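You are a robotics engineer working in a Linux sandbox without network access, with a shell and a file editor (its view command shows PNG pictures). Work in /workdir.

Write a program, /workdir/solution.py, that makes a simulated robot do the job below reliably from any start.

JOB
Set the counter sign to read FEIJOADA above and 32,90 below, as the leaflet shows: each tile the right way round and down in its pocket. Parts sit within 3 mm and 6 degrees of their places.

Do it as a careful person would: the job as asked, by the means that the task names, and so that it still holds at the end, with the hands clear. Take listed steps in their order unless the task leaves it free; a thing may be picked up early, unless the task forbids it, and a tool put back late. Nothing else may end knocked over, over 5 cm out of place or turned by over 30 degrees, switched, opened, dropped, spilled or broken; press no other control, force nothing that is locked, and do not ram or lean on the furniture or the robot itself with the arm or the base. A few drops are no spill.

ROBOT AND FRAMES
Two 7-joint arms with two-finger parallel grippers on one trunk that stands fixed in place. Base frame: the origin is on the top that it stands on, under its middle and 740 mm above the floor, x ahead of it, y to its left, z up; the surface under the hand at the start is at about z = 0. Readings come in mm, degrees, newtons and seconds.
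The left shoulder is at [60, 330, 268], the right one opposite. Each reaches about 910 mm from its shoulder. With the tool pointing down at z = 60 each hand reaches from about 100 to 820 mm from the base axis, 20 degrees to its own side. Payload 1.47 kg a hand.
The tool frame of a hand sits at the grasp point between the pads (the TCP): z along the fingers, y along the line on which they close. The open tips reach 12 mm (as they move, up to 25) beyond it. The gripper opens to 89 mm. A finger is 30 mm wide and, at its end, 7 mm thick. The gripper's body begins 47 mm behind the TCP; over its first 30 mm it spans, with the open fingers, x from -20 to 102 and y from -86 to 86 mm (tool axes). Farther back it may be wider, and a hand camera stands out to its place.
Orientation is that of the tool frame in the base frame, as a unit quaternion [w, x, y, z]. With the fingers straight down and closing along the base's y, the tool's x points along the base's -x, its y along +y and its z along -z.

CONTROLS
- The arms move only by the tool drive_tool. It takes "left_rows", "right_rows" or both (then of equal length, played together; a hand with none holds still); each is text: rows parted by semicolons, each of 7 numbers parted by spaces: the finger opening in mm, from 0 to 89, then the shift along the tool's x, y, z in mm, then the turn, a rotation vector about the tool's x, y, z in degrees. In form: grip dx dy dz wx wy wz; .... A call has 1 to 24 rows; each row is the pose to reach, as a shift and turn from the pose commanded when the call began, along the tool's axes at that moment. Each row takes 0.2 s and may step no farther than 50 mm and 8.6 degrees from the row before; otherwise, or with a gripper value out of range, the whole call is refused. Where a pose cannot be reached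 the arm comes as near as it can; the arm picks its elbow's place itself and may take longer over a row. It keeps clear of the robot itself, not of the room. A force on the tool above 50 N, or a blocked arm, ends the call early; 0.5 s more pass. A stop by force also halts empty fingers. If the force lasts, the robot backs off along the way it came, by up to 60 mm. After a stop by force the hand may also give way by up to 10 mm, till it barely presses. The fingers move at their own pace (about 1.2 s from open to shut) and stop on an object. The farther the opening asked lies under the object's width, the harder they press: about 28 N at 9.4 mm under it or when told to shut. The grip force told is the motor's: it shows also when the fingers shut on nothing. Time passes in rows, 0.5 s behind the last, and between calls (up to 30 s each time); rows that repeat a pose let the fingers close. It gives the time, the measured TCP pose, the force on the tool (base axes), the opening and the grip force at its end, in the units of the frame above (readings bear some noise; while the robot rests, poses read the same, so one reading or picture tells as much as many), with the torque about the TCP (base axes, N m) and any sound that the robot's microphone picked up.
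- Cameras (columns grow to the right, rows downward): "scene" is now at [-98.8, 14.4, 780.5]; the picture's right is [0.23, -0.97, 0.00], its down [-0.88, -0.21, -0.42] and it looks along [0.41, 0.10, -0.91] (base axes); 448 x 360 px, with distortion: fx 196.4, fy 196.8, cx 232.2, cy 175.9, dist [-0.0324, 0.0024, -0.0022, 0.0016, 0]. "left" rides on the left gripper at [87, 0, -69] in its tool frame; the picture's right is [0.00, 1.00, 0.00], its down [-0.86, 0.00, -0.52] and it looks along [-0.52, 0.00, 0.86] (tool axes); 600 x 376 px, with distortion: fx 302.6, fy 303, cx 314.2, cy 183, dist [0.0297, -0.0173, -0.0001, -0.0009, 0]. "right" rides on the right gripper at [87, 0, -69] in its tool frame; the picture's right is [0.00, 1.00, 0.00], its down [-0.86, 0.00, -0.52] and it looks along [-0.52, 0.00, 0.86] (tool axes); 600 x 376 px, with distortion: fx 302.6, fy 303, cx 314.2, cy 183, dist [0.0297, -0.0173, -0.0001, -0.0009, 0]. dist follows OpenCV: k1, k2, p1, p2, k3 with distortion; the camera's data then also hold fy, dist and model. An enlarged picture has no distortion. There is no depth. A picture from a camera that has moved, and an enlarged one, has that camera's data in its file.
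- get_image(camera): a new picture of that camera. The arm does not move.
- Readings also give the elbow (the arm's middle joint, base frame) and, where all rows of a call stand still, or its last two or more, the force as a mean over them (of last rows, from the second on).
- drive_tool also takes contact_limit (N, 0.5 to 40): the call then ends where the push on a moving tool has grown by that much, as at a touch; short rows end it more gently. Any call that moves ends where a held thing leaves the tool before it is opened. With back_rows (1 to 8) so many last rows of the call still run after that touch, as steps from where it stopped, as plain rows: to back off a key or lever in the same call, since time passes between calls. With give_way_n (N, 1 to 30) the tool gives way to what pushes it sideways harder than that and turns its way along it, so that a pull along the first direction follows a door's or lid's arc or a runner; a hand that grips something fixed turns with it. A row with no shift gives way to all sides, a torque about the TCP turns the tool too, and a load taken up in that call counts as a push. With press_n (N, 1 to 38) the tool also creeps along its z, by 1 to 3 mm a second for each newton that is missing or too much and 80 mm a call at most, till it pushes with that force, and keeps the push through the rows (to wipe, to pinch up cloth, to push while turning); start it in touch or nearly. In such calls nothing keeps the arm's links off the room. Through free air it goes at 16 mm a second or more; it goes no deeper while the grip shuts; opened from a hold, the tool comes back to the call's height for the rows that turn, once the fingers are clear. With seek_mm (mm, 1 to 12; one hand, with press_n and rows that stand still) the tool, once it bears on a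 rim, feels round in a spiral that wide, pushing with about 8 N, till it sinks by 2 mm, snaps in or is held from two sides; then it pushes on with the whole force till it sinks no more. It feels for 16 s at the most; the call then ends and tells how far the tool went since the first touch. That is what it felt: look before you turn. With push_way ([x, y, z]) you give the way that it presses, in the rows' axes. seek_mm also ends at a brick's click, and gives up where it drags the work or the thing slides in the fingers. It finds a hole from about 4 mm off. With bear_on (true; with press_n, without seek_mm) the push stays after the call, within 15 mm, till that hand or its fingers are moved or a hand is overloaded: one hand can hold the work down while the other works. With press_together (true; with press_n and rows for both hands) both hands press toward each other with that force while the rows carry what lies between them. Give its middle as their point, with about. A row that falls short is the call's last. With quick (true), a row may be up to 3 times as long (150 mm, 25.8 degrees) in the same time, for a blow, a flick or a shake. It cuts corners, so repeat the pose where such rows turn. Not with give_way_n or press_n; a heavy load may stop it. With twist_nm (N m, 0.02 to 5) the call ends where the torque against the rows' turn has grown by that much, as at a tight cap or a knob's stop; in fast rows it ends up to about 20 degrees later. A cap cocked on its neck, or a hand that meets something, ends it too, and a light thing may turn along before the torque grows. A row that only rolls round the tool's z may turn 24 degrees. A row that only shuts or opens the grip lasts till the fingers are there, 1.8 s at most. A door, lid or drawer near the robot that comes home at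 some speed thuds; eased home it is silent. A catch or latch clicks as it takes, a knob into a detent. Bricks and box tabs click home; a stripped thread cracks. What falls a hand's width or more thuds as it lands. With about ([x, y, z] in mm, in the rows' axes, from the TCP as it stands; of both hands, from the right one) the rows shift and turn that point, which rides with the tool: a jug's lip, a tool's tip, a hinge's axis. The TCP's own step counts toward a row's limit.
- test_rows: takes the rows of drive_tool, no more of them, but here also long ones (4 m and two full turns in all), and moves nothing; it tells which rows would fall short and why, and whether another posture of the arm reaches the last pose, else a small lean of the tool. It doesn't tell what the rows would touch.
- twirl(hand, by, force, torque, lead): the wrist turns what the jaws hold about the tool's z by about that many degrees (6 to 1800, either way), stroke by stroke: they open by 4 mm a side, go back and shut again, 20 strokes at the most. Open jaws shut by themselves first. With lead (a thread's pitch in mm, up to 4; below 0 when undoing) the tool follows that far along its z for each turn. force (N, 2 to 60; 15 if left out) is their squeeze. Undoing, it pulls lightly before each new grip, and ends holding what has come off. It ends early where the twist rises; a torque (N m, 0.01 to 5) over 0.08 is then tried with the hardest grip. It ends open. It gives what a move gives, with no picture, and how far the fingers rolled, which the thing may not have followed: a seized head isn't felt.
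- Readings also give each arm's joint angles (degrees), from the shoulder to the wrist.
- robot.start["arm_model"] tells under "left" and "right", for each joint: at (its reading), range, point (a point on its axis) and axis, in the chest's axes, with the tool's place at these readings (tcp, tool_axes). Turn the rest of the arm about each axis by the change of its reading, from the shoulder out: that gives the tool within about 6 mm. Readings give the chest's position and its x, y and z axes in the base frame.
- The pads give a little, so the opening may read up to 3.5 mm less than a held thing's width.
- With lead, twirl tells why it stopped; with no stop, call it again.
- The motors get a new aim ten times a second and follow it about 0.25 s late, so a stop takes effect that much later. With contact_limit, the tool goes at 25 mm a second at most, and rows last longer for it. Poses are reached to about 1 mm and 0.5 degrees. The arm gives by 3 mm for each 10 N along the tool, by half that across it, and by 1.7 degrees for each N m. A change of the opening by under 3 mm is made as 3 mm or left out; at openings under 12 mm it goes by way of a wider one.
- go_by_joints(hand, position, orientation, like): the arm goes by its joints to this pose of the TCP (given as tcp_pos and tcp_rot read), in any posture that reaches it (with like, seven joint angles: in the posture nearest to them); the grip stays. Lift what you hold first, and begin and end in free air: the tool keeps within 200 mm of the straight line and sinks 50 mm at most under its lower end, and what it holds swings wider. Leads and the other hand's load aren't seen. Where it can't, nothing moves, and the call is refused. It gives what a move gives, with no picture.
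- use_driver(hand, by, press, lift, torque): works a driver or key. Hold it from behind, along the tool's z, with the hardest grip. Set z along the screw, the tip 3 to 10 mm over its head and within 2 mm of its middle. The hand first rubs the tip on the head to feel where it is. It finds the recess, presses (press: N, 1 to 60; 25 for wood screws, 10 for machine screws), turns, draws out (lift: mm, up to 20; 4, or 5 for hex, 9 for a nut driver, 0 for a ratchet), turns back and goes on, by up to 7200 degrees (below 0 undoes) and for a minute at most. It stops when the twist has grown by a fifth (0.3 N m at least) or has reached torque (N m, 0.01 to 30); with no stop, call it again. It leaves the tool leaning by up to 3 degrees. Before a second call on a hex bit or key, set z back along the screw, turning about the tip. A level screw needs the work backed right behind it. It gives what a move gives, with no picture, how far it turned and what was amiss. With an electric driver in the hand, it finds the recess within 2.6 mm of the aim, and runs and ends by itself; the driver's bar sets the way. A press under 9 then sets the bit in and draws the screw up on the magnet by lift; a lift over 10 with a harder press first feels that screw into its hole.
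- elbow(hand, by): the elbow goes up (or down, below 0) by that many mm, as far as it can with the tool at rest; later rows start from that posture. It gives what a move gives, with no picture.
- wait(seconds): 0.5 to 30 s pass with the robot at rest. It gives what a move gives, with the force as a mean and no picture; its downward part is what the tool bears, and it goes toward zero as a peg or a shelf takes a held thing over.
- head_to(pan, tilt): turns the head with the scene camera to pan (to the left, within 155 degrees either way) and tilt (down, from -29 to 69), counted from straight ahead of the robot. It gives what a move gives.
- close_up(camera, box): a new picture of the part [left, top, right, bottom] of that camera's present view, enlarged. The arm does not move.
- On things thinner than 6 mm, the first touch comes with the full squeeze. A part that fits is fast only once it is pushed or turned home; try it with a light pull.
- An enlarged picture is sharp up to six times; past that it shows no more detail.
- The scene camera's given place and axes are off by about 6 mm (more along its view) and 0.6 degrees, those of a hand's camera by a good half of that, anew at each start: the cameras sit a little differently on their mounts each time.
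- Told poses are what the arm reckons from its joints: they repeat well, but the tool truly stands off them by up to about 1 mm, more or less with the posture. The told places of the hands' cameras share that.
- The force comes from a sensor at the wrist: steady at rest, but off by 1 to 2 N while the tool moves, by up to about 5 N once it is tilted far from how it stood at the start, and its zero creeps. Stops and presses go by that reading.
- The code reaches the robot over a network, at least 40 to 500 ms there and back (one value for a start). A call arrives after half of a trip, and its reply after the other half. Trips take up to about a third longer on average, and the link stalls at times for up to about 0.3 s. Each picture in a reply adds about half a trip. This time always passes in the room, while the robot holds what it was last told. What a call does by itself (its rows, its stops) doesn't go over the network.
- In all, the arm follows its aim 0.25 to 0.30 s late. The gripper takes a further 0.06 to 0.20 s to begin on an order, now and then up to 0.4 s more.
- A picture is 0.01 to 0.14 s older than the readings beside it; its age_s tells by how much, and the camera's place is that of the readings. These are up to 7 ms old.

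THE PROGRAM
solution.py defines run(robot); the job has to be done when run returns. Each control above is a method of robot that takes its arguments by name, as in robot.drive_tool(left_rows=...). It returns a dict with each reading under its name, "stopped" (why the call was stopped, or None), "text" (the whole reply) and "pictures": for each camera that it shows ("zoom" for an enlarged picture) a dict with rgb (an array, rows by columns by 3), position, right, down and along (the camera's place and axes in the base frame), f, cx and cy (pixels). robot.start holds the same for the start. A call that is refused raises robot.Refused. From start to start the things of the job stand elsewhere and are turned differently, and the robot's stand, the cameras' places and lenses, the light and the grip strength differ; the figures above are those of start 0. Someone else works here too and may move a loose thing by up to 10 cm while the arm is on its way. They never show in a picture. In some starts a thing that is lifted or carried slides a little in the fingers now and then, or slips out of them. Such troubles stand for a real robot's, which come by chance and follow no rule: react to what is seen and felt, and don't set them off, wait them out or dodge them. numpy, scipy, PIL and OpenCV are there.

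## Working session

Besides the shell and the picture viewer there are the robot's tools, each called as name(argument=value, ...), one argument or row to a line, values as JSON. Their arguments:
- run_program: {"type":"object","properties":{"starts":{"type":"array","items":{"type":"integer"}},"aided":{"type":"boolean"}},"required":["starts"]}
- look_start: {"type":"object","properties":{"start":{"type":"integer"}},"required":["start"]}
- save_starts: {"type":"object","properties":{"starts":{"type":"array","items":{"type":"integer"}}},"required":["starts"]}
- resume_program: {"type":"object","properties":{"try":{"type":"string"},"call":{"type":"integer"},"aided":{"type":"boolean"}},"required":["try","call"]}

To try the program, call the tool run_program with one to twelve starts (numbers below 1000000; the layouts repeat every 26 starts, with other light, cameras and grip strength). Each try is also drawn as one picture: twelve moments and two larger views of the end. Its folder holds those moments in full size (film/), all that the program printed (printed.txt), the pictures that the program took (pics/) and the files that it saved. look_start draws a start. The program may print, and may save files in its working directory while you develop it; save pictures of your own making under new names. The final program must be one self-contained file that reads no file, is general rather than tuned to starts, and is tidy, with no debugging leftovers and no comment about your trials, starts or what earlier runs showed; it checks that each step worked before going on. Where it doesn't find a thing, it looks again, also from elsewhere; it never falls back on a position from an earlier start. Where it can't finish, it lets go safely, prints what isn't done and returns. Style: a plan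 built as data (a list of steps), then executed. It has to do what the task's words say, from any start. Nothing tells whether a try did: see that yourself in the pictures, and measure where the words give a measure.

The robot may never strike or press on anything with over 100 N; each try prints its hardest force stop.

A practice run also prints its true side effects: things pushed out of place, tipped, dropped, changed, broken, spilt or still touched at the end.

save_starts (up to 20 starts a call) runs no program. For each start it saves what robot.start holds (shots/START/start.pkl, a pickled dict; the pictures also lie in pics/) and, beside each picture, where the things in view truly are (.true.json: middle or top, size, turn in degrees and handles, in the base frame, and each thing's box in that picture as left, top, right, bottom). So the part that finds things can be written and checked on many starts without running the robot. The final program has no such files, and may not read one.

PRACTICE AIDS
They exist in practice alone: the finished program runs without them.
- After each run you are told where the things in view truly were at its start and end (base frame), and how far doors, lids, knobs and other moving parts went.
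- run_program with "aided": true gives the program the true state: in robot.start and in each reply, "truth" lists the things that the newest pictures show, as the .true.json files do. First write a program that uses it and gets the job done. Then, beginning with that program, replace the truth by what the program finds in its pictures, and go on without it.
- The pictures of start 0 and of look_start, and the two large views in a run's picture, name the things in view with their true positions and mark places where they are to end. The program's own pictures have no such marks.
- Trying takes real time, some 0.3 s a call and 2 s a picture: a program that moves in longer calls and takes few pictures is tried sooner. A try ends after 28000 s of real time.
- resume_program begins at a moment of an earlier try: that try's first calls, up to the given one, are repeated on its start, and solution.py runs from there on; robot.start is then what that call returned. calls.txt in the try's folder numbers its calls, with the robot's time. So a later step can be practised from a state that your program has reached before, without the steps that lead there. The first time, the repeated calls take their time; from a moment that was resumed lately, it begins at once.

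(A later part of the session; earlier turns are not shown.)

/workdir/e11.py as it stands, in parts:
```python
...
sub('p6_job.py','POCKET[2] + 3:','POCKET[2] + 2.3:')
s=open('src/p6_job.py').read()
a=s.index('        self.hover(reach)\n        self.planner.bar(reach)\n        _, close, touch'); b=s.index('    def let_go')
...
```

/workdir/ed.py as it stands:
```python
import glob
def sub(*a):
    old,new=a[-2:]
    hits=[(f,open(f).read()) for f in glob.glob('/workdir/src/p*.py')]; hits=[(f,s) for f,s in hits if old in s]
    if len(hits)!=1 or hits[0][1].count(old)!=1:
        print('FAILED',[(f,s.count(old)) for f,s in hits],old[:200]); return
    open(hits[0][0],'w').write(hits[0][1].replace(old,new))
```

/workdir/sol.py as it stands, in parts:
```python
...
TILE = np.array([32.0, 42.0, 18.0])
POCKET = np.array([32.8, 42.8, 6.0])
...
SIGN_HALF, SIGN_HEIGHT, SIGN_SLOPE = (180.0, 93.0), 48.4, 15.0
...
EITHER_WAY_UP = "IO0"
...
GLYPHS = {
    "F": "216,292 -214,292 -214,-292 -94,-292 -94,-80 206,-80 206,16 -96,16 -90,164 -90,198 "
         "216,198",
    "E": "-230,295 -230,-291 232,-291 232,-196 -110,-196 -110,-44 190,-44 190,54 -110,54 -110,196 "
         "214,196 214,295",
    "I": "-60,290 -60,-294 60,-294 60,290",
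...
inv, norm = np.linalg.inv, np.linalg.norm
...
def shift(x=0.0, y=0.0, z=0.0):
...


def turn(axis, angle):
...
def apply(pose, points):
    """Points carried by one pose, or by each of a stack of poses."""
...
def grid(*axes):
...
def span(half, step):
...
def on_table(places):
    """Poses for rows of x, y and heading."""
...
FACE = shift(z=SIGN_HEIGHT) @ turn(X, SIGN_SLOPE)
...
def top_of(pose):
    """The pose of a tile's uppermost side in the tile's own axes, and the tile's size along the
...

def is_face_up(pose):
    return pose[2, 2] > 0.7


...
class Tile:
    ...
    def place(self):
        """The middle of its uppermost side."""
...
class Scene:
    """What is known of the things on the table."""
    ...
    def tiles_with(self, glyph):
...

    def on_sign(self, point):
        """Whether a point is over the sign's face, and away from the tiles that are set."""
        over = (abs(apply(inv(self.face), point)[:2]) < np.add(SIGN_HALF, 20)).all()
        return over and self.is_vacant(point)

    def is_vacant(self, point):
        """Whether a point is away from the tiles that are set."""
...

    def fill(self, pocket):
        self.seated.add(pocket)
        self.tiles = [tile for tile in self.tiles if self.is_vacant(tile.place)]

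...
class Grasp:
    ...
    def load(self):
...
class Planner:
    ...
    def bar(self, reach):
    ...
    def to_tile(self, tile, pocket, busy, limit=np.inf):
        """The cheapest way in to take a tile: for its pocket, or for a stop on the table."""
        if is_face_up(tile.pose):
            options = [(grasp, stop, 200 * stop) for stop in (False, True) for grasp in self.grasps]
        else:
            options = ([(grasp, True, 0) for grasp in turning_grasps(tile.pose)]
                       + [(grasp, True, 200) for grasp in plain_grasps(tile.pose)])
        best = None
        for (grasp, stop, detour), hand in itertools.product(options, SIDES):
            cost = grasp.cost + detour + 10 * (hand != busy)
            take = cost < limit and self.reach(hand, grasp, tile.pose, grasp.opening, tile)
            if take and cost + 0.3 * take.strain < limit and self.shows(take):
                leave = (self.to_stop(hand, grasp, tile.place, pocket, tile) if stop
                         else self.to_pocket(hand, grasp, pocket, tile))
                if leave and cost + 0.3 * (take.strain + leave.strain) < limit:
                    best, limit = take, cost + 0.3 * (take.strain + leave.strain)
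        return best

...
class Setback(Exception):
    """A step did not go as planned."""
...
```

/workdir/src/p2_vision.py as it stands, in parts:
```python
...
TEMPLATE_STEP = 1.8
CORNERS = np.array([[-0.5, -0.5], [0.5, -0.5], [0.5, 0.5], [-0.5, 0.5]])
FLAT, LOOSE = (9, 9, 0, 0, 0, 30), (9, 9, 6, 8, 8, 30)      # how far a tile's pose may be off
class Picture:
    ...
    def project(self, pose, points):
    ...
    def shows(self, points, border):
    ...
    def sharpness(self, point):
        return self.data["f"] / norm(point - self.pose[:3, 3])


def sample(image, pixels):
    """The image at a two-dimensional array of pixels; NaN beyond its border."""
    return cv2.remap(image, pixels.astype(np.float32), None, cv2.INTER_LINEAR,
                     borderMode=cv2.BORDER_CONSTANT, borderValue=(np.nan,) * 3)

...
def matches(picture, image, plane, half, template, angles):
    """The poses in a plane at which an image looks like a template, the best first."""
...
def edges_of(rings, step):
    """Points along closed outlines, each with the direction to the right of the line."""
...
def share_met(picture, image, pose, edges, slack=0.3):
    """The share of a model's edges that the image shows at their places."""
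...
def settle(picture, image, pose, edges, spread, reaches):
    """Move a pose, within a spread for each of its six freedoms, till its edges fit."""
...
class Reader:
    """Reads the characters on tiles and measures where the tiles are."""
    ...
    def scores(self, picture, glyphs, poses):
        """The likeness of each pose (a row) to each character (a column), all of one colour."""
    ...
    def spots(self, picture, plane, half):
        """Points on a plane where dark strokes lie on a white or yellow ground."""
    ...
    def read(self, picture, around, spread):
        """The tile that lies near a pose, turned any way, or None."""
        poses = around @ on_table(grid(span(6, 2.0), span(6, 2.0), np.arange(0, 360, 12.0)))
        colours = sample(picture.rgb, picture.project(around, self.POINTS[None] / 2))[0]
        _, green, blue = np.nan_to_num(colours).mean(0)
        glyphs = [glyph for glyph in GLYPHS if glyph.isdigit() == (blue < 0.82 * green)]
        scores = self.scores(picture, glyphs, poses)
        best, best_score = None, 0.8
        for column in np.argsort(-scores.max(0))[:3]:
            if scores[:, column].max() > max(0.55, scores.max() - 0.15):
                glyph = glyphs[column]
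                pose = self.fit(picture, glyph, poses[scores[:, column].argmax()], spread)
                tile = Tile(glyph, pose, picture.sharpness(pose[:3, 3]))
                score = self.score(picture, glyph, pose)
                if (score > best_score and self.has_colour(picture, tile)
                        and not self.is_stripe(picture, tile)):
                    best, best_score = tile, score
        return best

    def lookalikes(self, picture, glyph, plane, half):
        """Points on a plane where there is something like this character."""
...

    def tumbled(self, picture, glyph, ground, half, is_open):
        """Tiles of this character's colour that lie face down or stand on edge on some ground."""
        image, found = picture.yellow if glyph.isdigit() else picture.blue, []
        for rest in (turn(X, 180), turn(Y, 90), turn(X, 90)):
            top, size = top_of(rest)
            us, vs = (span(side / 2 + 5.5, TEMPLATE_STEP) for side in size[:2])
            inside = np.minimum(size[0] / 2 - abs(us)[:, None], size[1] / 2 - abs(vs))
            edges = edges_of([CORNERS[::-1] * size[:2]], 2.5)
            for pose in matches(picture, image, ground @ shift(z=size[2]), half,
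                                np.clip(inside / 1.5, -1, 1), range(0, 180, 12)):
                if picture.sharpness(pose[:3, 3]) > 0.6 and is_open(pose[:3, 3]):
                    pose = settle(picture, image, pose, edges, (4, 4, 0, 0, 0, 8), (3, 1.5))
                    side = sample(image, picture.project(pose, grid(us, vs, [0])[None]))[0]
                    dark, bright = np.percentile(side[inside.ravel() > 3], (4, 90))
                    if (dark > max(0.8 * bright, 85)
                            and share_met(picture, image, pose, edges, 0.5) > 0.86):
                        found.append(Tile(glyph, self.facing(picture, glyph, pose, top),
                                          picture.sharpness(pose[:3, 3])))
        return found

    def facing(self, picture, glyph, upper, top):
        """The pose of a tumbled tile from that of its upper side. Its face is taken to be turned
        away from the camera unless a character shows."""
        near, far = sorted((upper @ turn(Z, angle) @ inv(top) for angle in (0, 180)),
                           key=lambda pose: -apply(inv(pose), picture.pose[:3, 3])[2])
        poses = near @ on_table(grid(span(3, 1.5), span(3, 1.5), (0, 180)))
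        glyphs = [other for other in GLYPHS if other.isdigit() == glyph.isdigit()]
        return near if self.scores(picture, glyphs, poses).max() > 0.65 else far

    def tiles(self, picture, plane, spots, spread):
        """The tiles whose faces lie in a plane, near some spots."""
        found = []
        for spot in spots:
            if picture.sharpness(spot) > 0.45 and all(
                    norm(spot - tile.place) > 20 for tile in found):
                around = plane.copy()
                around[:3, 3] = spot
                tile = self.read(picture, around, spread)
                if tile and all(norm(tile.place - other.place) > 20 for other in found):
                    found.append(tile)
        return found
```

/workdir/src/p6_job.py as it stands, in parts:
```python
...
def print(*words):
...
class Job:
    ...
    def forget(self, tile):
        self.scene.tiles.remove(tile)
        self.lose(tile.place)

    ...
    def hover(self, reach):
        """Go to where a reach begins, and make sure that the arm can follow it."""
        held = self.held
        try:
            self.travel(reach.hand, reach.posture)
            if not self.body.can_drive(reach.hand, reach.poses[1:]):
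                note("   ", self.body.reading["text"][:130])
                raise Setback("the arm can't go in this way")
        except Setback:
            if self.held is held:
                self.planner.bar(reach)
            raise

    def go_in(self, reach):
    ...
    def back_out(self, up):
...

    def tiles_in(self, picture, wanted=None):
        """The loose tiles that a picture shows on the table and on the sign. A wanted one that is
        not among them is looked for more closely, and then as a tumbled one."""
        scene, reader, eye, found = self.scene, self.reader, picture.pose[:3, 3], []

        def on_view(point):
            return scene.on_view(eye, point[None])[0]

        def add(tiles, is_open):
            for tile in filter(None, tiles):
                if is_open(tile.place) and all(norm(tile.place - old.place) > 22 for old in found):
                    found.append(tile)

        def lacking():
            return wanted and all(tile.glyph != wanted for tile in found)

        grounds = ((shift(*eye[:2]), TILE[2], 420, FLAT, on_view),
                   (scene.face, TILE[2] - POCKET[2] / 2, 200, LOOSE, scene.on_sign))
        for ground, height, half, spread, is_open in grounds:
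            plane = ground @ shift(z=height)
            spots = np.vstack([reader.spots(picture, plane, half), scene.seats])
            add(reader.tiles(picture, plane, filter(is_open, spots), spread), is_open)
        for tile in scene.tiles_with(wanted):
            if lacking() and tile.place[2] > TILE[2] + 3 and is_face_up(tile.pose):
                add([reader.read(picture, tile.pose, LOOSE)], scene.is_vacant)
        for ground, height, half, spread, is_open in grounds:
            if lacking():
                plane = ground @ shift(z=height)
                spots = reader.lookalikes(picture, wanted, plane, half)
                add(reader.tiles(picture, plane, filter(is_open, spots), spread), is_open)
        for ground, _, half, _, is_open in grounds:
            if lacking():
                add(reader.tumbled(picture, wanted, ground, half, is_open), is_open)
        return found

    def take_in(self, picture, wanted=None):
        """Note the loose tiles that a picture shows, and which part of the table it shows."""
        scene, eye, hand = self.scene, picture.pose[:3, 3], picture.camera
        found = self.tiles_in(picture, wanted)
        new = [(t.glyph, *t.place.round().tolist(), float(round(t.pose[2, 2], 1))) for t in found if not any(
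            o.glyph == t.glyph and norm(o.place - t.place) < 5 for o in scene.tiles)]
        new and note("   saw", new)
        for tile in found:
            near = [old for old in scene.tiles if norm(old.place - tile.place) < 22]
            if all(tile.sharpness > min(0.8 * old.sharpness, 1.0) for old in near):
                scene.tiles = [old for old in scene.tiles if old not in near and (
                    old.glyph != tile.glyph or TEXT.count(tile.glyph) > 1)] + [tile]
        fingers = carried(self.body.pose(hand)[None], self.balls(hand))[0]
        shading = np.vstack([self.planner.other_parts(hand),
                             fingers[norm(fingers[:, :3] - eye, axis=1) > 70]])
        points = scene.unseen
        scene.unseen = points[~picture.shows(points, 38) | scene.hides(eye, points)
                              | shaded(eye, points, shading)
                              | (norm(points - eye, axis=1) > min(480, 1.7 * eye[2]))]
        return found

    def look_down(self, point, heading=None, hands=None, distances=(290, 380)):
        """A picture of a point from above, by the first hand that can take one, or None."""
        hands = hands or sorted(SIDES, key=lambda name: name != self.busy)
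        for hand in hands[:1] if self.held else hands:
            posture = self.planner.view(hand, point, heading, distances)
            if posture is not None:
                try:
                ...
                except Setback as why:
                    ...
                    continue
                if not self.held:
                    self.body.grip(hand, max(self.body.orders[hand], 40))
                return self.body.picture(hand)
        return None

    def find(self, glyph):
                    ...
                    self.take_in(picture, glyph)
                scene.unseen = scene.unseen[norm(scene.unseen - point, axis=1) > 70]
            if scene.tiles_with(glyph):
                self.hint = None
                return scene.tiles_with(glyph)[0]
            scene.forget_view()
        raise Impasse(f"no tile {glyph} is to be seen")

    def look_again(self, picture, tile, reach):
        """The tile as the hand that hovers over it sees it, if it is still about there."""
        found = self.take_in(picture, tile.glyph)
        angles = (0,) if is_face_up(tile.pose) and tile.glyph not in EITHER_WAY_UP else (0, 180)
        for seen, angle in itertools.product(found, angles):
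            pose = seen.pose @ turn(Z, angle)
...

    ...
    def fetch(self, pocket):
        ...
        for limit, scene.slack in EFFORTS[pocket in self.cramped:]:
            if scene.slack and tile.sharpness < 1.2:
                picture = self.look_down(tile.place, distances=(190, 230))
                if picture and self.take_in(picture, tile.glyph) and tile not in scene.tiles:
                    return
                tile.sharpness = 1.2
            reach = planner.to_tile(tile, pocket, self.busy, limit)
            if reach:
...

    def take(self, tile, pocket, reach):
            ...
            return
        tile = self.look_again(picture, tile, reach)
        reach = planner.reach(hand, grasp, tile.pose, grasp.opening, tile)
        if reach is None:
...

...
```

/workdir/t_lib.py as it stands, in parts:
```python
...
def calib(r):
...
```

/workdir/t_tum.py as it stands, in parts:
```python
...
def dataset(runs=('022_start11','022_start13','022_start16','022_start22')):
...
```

```bash
cd /workdir; python3 - <<'E'
from ed import sub
s=open('src/p2_vision.py').read()
a=s.index('    def tumbled('); b=s.index('    def tiles(self')
s=s[:a]+'''    def tumbled(self, picture, glyph, ground, half, is_open):
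        """A tile of this character's colour that lies face down or stands on edge on some ground,
        or None. Its face is taken to be turned away from the camera unless it shows."""
        image, best, best_score = picture.yellow if glyph.isdigit() else picture.blue, None, 0.7
        for rest in (turn(X, 180), turn(Y, 90), turn(X, 90)):
            top, size = top_of(rest)
            us, vs = (span(side / 2 + 5.5, TEMPLATE_STEP) for side in size[:2])
            inside = np.minimum(size[0] / 2 - abs(us)[:, None], size[1] / 2 - abs(vs))
            edges = edges_of([CORNERS[::-1] * size[:2]], 2.5)
            for pose in matches(picture, image, ground @ shift(z=size[2]), half,
                                np.clip(inside / 1.5, -1, 1), range(0, 180, 12)):
                if picture.sharpness(pose[:3, 3]) > 0.6 and is_open(pose[:3, 3]):
                    pose = settle(picture, image, pose, edges, (4, 4, 0, 0, 0, 8), (3, 1.5))
                    side = sample(image, picture.project(pose, grid(us, vs, [0])[None]))[0]
                    dark, bright = np.percentile(side[inside.ravel() > 3], (4, 90))
                    score = share_met(picture, image, pose, edges, 0.5)
                    if dark > max(0.8 * bright, 85) and score > best_score:
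                        best, best_score = pose @ inv(top), score
        if best is None:
            return None
        near, far = sorted((best, about_face(best)), key=lambda pose: -picture.facing(pose))
        return Tile(glyph, near if self.shows_face(picture, glyph, near) else far,
                    picture.sharpness(best[:3, 3]))

    def shows_face(self, picture, glyph, pose):
        """Whether any character of this one's colour shows near a pose, either way up."""
        poses = pose @ on_table(grid(span(6, 1.5), span(6, 1.5), (0, 180)))
        glyphs = [other for other in GLYPHS if other.isdigit() == glyph.isdigit()]
        return picture.facing(pose) > 0.1 and self.scores(picture, glyphs, poses).max() > 0.65

'''+s[b:]
open('src/p2_vision.py','w').write(s)
sub('''        return self.data["f"] / norm(point - self.pose[:3, 3])
''','''        return self.data["f"] / norm(point - self.pose[:3, 3])

    def facing(self, pose):
        """How squarely a face is turned to the camera, from -1 to 1."""
        eye = apply(inv(pose), self.pose[:3, 3])
        return eye[2] / norm(eye)
''')
sub('''def is_face_up(pose):''','''def about_face(pose):
    """A tile's pose, turned half round where it lies."""
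    top, _ = top_of(pose)
    return pose @ top @ turn(Z, 180) @ inv(top)


def is_face_up(pose):''')
s=open('src/p6_job.py').read()
a=s.index('    def tiles_in('); b=s.index('    def take_in(')
s=s[:a]+'''    def tiles_in(self, picture, wanted=None):
        """The loose tiles that a picture shows on the table and on the sign. A wanted one that is
        not among them is looked for more closely, and then as a tumbled one."""
        scene, reader, eye, found = self.scene, self.reader, picture.pose[:3, 3], []

        def is_new(point):
            return scene.is_vacant(point) and all(norm(point - tile.place) > 22 for tile in found)

        def on_view(point):
            return is_new(point) and scene.on_view(eye, point[None])[0]

        def on_sign(point):
            return is_new(point) and (abs(apply(inv(scene.face), point)[:2]) < SIGN_HALF).all()

        def add(tile):
            if tile and is_new(tile.place):
                found.append(tile)

        def read(plane, spots, spread, is_open):
            for spot in filter(is_open, spots):
                add(reader.read(picture, shift(*(spot - plane[:3, 3])) @ plane, spread))

        def lacking():
            return wanted and all(tile.glyph != wanted for tile in found)

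        table, sign = shift(*eye[:2], TILE[2]), scene.face @ shift(z=TILE[2] - POCKET[2] / 2)
        read(table, reader.spots(picture, table, 420), FLAT, on_view)
        read(sign, np.vstack([reader.spots(picture, sign, 200), scene.seats]), LOOSE, on_sign)
        for tile in scene.tiles_with(wanted):
            if lacking() and tile.place[2] > TILE[2] + 3 and is_face_up(tile.pose):
                add(reader.read(picture, tile.pose, LOOSE))
        if lacking():
            read(table, reader.lookalikes(picture, wanted, table, 420), FLAT, on_view)
            read(sign, reader.lookalikes(picture, wanted, sign, 200), LOOSE, on_sign)
        if lacking():
            add(reader.tumbled(picture, wanted, shift(*eye[:2]), 420, on_view)
                or reader.tumbled(picture, wanted, scene.face, 200, on_sign))
        return found

'''+s[b:]
open('src/p6_job.py','w').write(s)
s=open('src/p2_vision.py').read()
a=s.index('    def tiles(self'); s=s[:a].rstrip()+'\n\n\n'
open('src/p2_vision.py','w').write(s)
sub('''        """The tile that lies near a pose, turned any way, or None."""
''','''        """The tile that lies near a pose, turned any way, or None."""
        if picture.sharpness(around[:3, 3]) < 0.45 or not picture.shows(around[None, :3, 3], 0):
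            return None
''')
sub('''    def on_sign(self, point):
        """Whether a point is over the sign's face, and away from the tiles that are set."""
        over = (abs(apply(inv(self.face), point)[:2]) < np.add(SIGN_HALF, 20)).all()
        return over and self.is_vacant(point)

''','')
sub('''    def fill(self, pocket):''','''    def remove(self, tile):
        self.tiles = [other for other in self.tiles if other is not tile]

    def fill(self, pocket):''')
s=open('src/p6_job.py').read(); s=s.replace('scene.tiles.remove(tile)','scene.remove(tile)'); open('src/p6_job.py','w').write(s)
sub('''                scene.unseen = scene.unseen[norm(scene.unseen - point, axis=1) > 70]
''','''                scene.unseen = scene.unseen[norm(scene.unseen - point, axis=1) > 70]
                for tile in scene.tiles_with(glyph):
                    if not is_face_up(tile.pose):
                        self.look_closer(tile)
''')
sub('''    def look_again(self, picture, tile, reach):
        """The tile as the hand that hovers over it sees it, if it is still about there."""
        found = self.take_in(picture, tile.glyph)
        angles = (0,) if is_face_up(tile.pose) and tile.glyph not in EITHER_WAY_UP else (0, 180)
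''','''    def look_closer(self, tile):
        """Replace a tile that was seen from afar with what shows there from close by; tells
        whether there was such a look."""
        picture = tile.sharpness < 1.2 and self.look_down(tile.place, distances=(190, 230))
        if picture:
            self.scene.remove(tile)
            self.take_in(picture, tile.glyph)
        return bool(picture)

    def check_face(self, picture, tile):
        """Make sure that a tile on edge has its face to the camera, if it is thought to."""
        if picture.facing(tile.pose) > 0.3 and not self.reader.shows_face(
                picture, tile.glyph, tile.pose):
            if not tile.sharpness:
                self.forget(tile)
            tile.pose, tile.sharpness = about_face(tile.pose), 0.0
            raise Setback("the tile's face is not on this side")

    def look_again(self, picture, tile, reach):
        """The tile as the hand that hovers over it sees it, if it is still about there."""
        found = self.take_in(picture, tile.glyph)
        angles = (0, 180) if tile.glyph in EITHER_WAY_UP else (0,)
''')
sub('''            if scene.slack and tile.sharpness < 1.2:
                picture = self.look_down(tile.place, distances=(190, 230))
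                if picture and self.take_in(picture, tile.glyph) and tile not in scene.tiles:
                    return
                tile.sharpness = 1.2
''','''            if scene.slack and self.look_closer(tile):
                return None
''')
sub('''        tile = self.look_again(picture, tile, reach)
        reach =''','''        if is_face_up(tile.pose):
            tile = self.look_again(picture, tile, reach)
        else:
            self.check_face(picture, tile)
        reach =''')
sub('''        if not self.held:
            planner.bar(reach)
''','''        if not self.held:
            planner.bar(reach)
            self.forget(tile)
''')
sub('''            self.planner.bar(reach)
            self.back_out(Z)
            raise Setback("something lies''','''            self.scene.tiles.append(Tile("?", reach.target))
            self.back_out(Z)
            raise Setback("something lies''')
E
python3 build.py; export OMP_NUM_THREADS=1 OPENBLAS_NUM_THREADS=1; cat > t_tum3.py <<'E'
from t_tum import *
import pickle,time
cv2.setNumThreads(1)
L=pickle.load(open('layouts.pkl','rb')); ALL={}
class J(Job):
    def __init__(s): s.reader=Reader()
job=J(); D=dataset(sys.argv[1:])
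for r,f,g,T in D:
    for c,yaw,tilt,s in T:
        if tilt>60: ALL.setdefault(r,[]).append(c[:2]+[2*c[2]])
t0=time.time(); ok=0; seen={}
for r,f,g,T in D:
    M,sign=calib(r); p=load(f,M); sc=job.scene=Scene(); sc.face=on_table(sign)@FACE; sc.leaflet=on_table(L[int(r[-2:])]['leaflet']); sc.wall=sign[0]+460
    tum=[np.array(c) for c,yaw,tilt,s in T if tilt>60]
    k=(r,g,str([(c/8).round() for c in tum])); seen[k]=seen.get(k,0)+1
    if not tum or seen[k]>7: continue
    B=[t for t in job.tiles_in(p,g) if not is_face_up(t.pose)]
    for b in B:
        d=norm(np.array(ALL[r])-b.place,axis=1).min()
        if d>6: print(f[14:16],f[22:-4],g,b.place.round(),'FALSE',tum)
        else: ok+=1
    for c in tum:
        px=p.project(np.eye(4),c[None])[0]
        if not B and (px>30).all() and px[0]<570 and px[1]<346 and p.sharpness(c)>.7 and p.pose[2,2]<-.75: print('miss',f,c,px.round(),round(p.sharpness(c),1))
print(ok,time.time()-t0)
E
(timeout 550 python3 t_tum3.py 023_start16 023_start22 > /tmp/o1.txt 2>&1 & timeout 550 python3 t_tum3.py 023_start11 023_start13 > /tmp/o2.txt 2>&1; wait); cat /tmp/o1.txt /tmp/o2.txt
```

```text
miss runs/023_start16/pics/067_left.png [ 411. -137.   21.] [336. 279.] 0.8
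miss runs/023_start16/pics/071_left.png [ 411. -137.   21.] [403. 151.] 1.0
miss runs/023_start16/pics/429_right.png [ 410. -231.   21.] [237. 204.] 1.0
miss runs/023_start16/pics/991_left.png [ 401. -270.   16.] [315. 156.] 1.1
42 78.72705388069153
miss runs/023_start11/pics/254_left.png [ 490. -171.   16.] [326. 188.] 1.0
miss runs/023_start11/pics/278_right.png [ 490. -171.   16.] [161. 326.] 0.8
miss runs/023_start11/pics/482_left.png [493.  71.  16.] [372. 235.] 1.0
11 690_left J [233. 304.  47.] FALSE [array([235., 303.,  38.])]
miss runs/023_start11/pics/966_left.png [253.  45.  42.] [257.  57.] 1.1
miss runs/023_start13/pics/131_right.png [431.  37.   9.] [235. 199.] 0.8
miss runs/023_start13/pics/143_right.png [431.  37.   9.] [283. 223.] 0.8
miss runs/023_start13/pics/153_right.png [431.  37.   9.] [282. 223.] 0.8
miss runs/023_start13/pics/167_left.png [431.  37.   9.] [368. 201.] 0.8
71 145.6320321559906
```

```bash
cd /workdir; ls; wc -l src/*; cat build.py; cat dev5.py
```

```text
build.py
dev1.py
dev2.py
dev3.py
dev4.py
dev5.py
devlib.py
e1.py
e10.py
e11.py
e2.py
e3.py
e4.py
e5.py
e6.py
e7.py
e8.py
e9.py
ed.py
glyphs.pkl
glyphs.py
kin.py
layouts.pkl
log.txt
main.py
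meas1.py
meas2.py
meas3.py
meas4.py
mkdata.py
mont.py
pics
runs
shots
showlog.py
sol.py
sol_old.py
solution.py
src
src_v1
src_v2
src_v3
start0
summ.sh
t_bias.py
t_blank.py
t_blank2.py
t_case.py
t_col.py
t_col2.py
t_det.py
t_dr.py
t_fail.py
t_held.py
t_i.py
t_lib.py
t_low.py
t_m.py
t_miss.py
t_ph.py
t_plan.py
t_rim.py
t_roll.py
t_sc.py
t_sc2.py
t_sc3.py
t_sc4.py
t_sc5.py
t_sc6.py
t_seat.py
t_sign.py
t_sign2.py
t_sign3.py
t_sim.py
t_tum.py
t_tum2.py
t_tum3.py
t_vis.py
t_w.py
t_way.py
view
   50 src/glyph_block.txt
   32 src/p0_head.py
  115 src/p1_geom.py
  382 src/p2_vision.py
  253 src/p3_body.py
  312 src/p4_plan.py
   93 src/p5_hands.py
  611 src/p6_job.py
 1848 total
import glob,sys
s=''.join(open(f).read() for f in sorted(glob.glob('/workdir/src/p*.py')))
s=s.replace('@GLYPHS@\n',open('/workdir/src/glyph_block.txt').read())
open('/workdir/sol.py','w').write(s)
if len(sys.argv)>1:
    for f in sys.argv[1:]:
        if f!='final': s+='\n\n'+open(f).read()
    open('/workdir/solution.py','w').write(s)
# practice: let each tile fall once on its way to the sign
import time as _t
_rng = np.random.default_rng(int(_t.time()))
_hover, _find = Job.hover, Job.find
DROPS = {}
NAMES = dict(zip("3290", ("figure three", "figure two", "figure nine", "figure zero")))
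def truth_of(job, glyph):
    name = NAMES.get(glyph, "letter " + glyph.lower())
    return [(t["centre"], t["yaw"], t["tilt"], t["size"]) for t in job.body.reading.get("truth", []) if t["name"].startswith(name + " ")]
def hover(self, reach):
    k = len(self.scene.seated), self.held and self.held[0].glyph
    if self.held and reach.target[2, 3] > 30 and DROPS.get(k, 0) < PER_TILE:
        DROPS[k] = DROPS.get(k, 0) + 1
        hand, body = self.busy, self.body; arm = self.arms[hand]
        way = self.planner.way(hand, body.posture(hand), reach.posture, self.balls(hand), PARKED)
        if way:
            at = _rng.uniform(0.15, 1.2) * len(way); i = min(int(at), len(way) - 1); f = min(at - i, 1)
            for a, b in way[:i]: body.swing(hand, b, arm.tool(b))
            a, b = way[i]; q = a + f * (b - a); back = a + max(f - 0.25, 0) * (b - a)
            body.swing(hand, back, arm.tool(back)); self.check_hold()
            goal = arm.tool(q); six = as_six(inv(body.aims[hand]) @ goal)
            n = max(int(max(norm(six[:3]) / 48, norm(six[3:]) / 8.2)) + 1, 3)
            rows = "; ".join(" ".join(f"{v:.2f}" for v in (body.orders[hand] if j < max(n - 4, 0) else 70, *(six * (j + 1) / n))) for j in range(n))
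            body.orders[hand] = 70
            body.moved(hand, goal, body.call("drive_tool", **{hand + "_rows": rows}))
            body.grip(hand, 25)
            note("   DROP", k[1], goal[:3, 3].round(), "speed", round(norm(six[:3]) / n * 5), "tilt", round(np.degrees(np.arccos((goal @ self.held[1].load)[2, 2]))))
            self.check_hold()
    _hover(self, reach)
Job.hover = hover
_take_in = Job.take_in
def take_in(self, picture, wanted=None):
    found = _take_in(self, picture, wanted)
    if self.hint is not None and getattr(self, "want", None):
        note("   TRUE", self.want, truth_of(self, self.want))
        self.views += 1
        if self.views > 10 and not self.scene.tiles_with(self.want):
            self.hint = None
            raise Impasse("LOST")
    return found
Job.take_in = take_in
def find(self, glyph):
    self.want, self.views = glyph, 0
    try: return _find(self, glyph)
    finally: self.want = None
Job.find = find
_plan = make_plan
def make_plan(job): return _plan(job)[:17]
PER_TILE = 2
```

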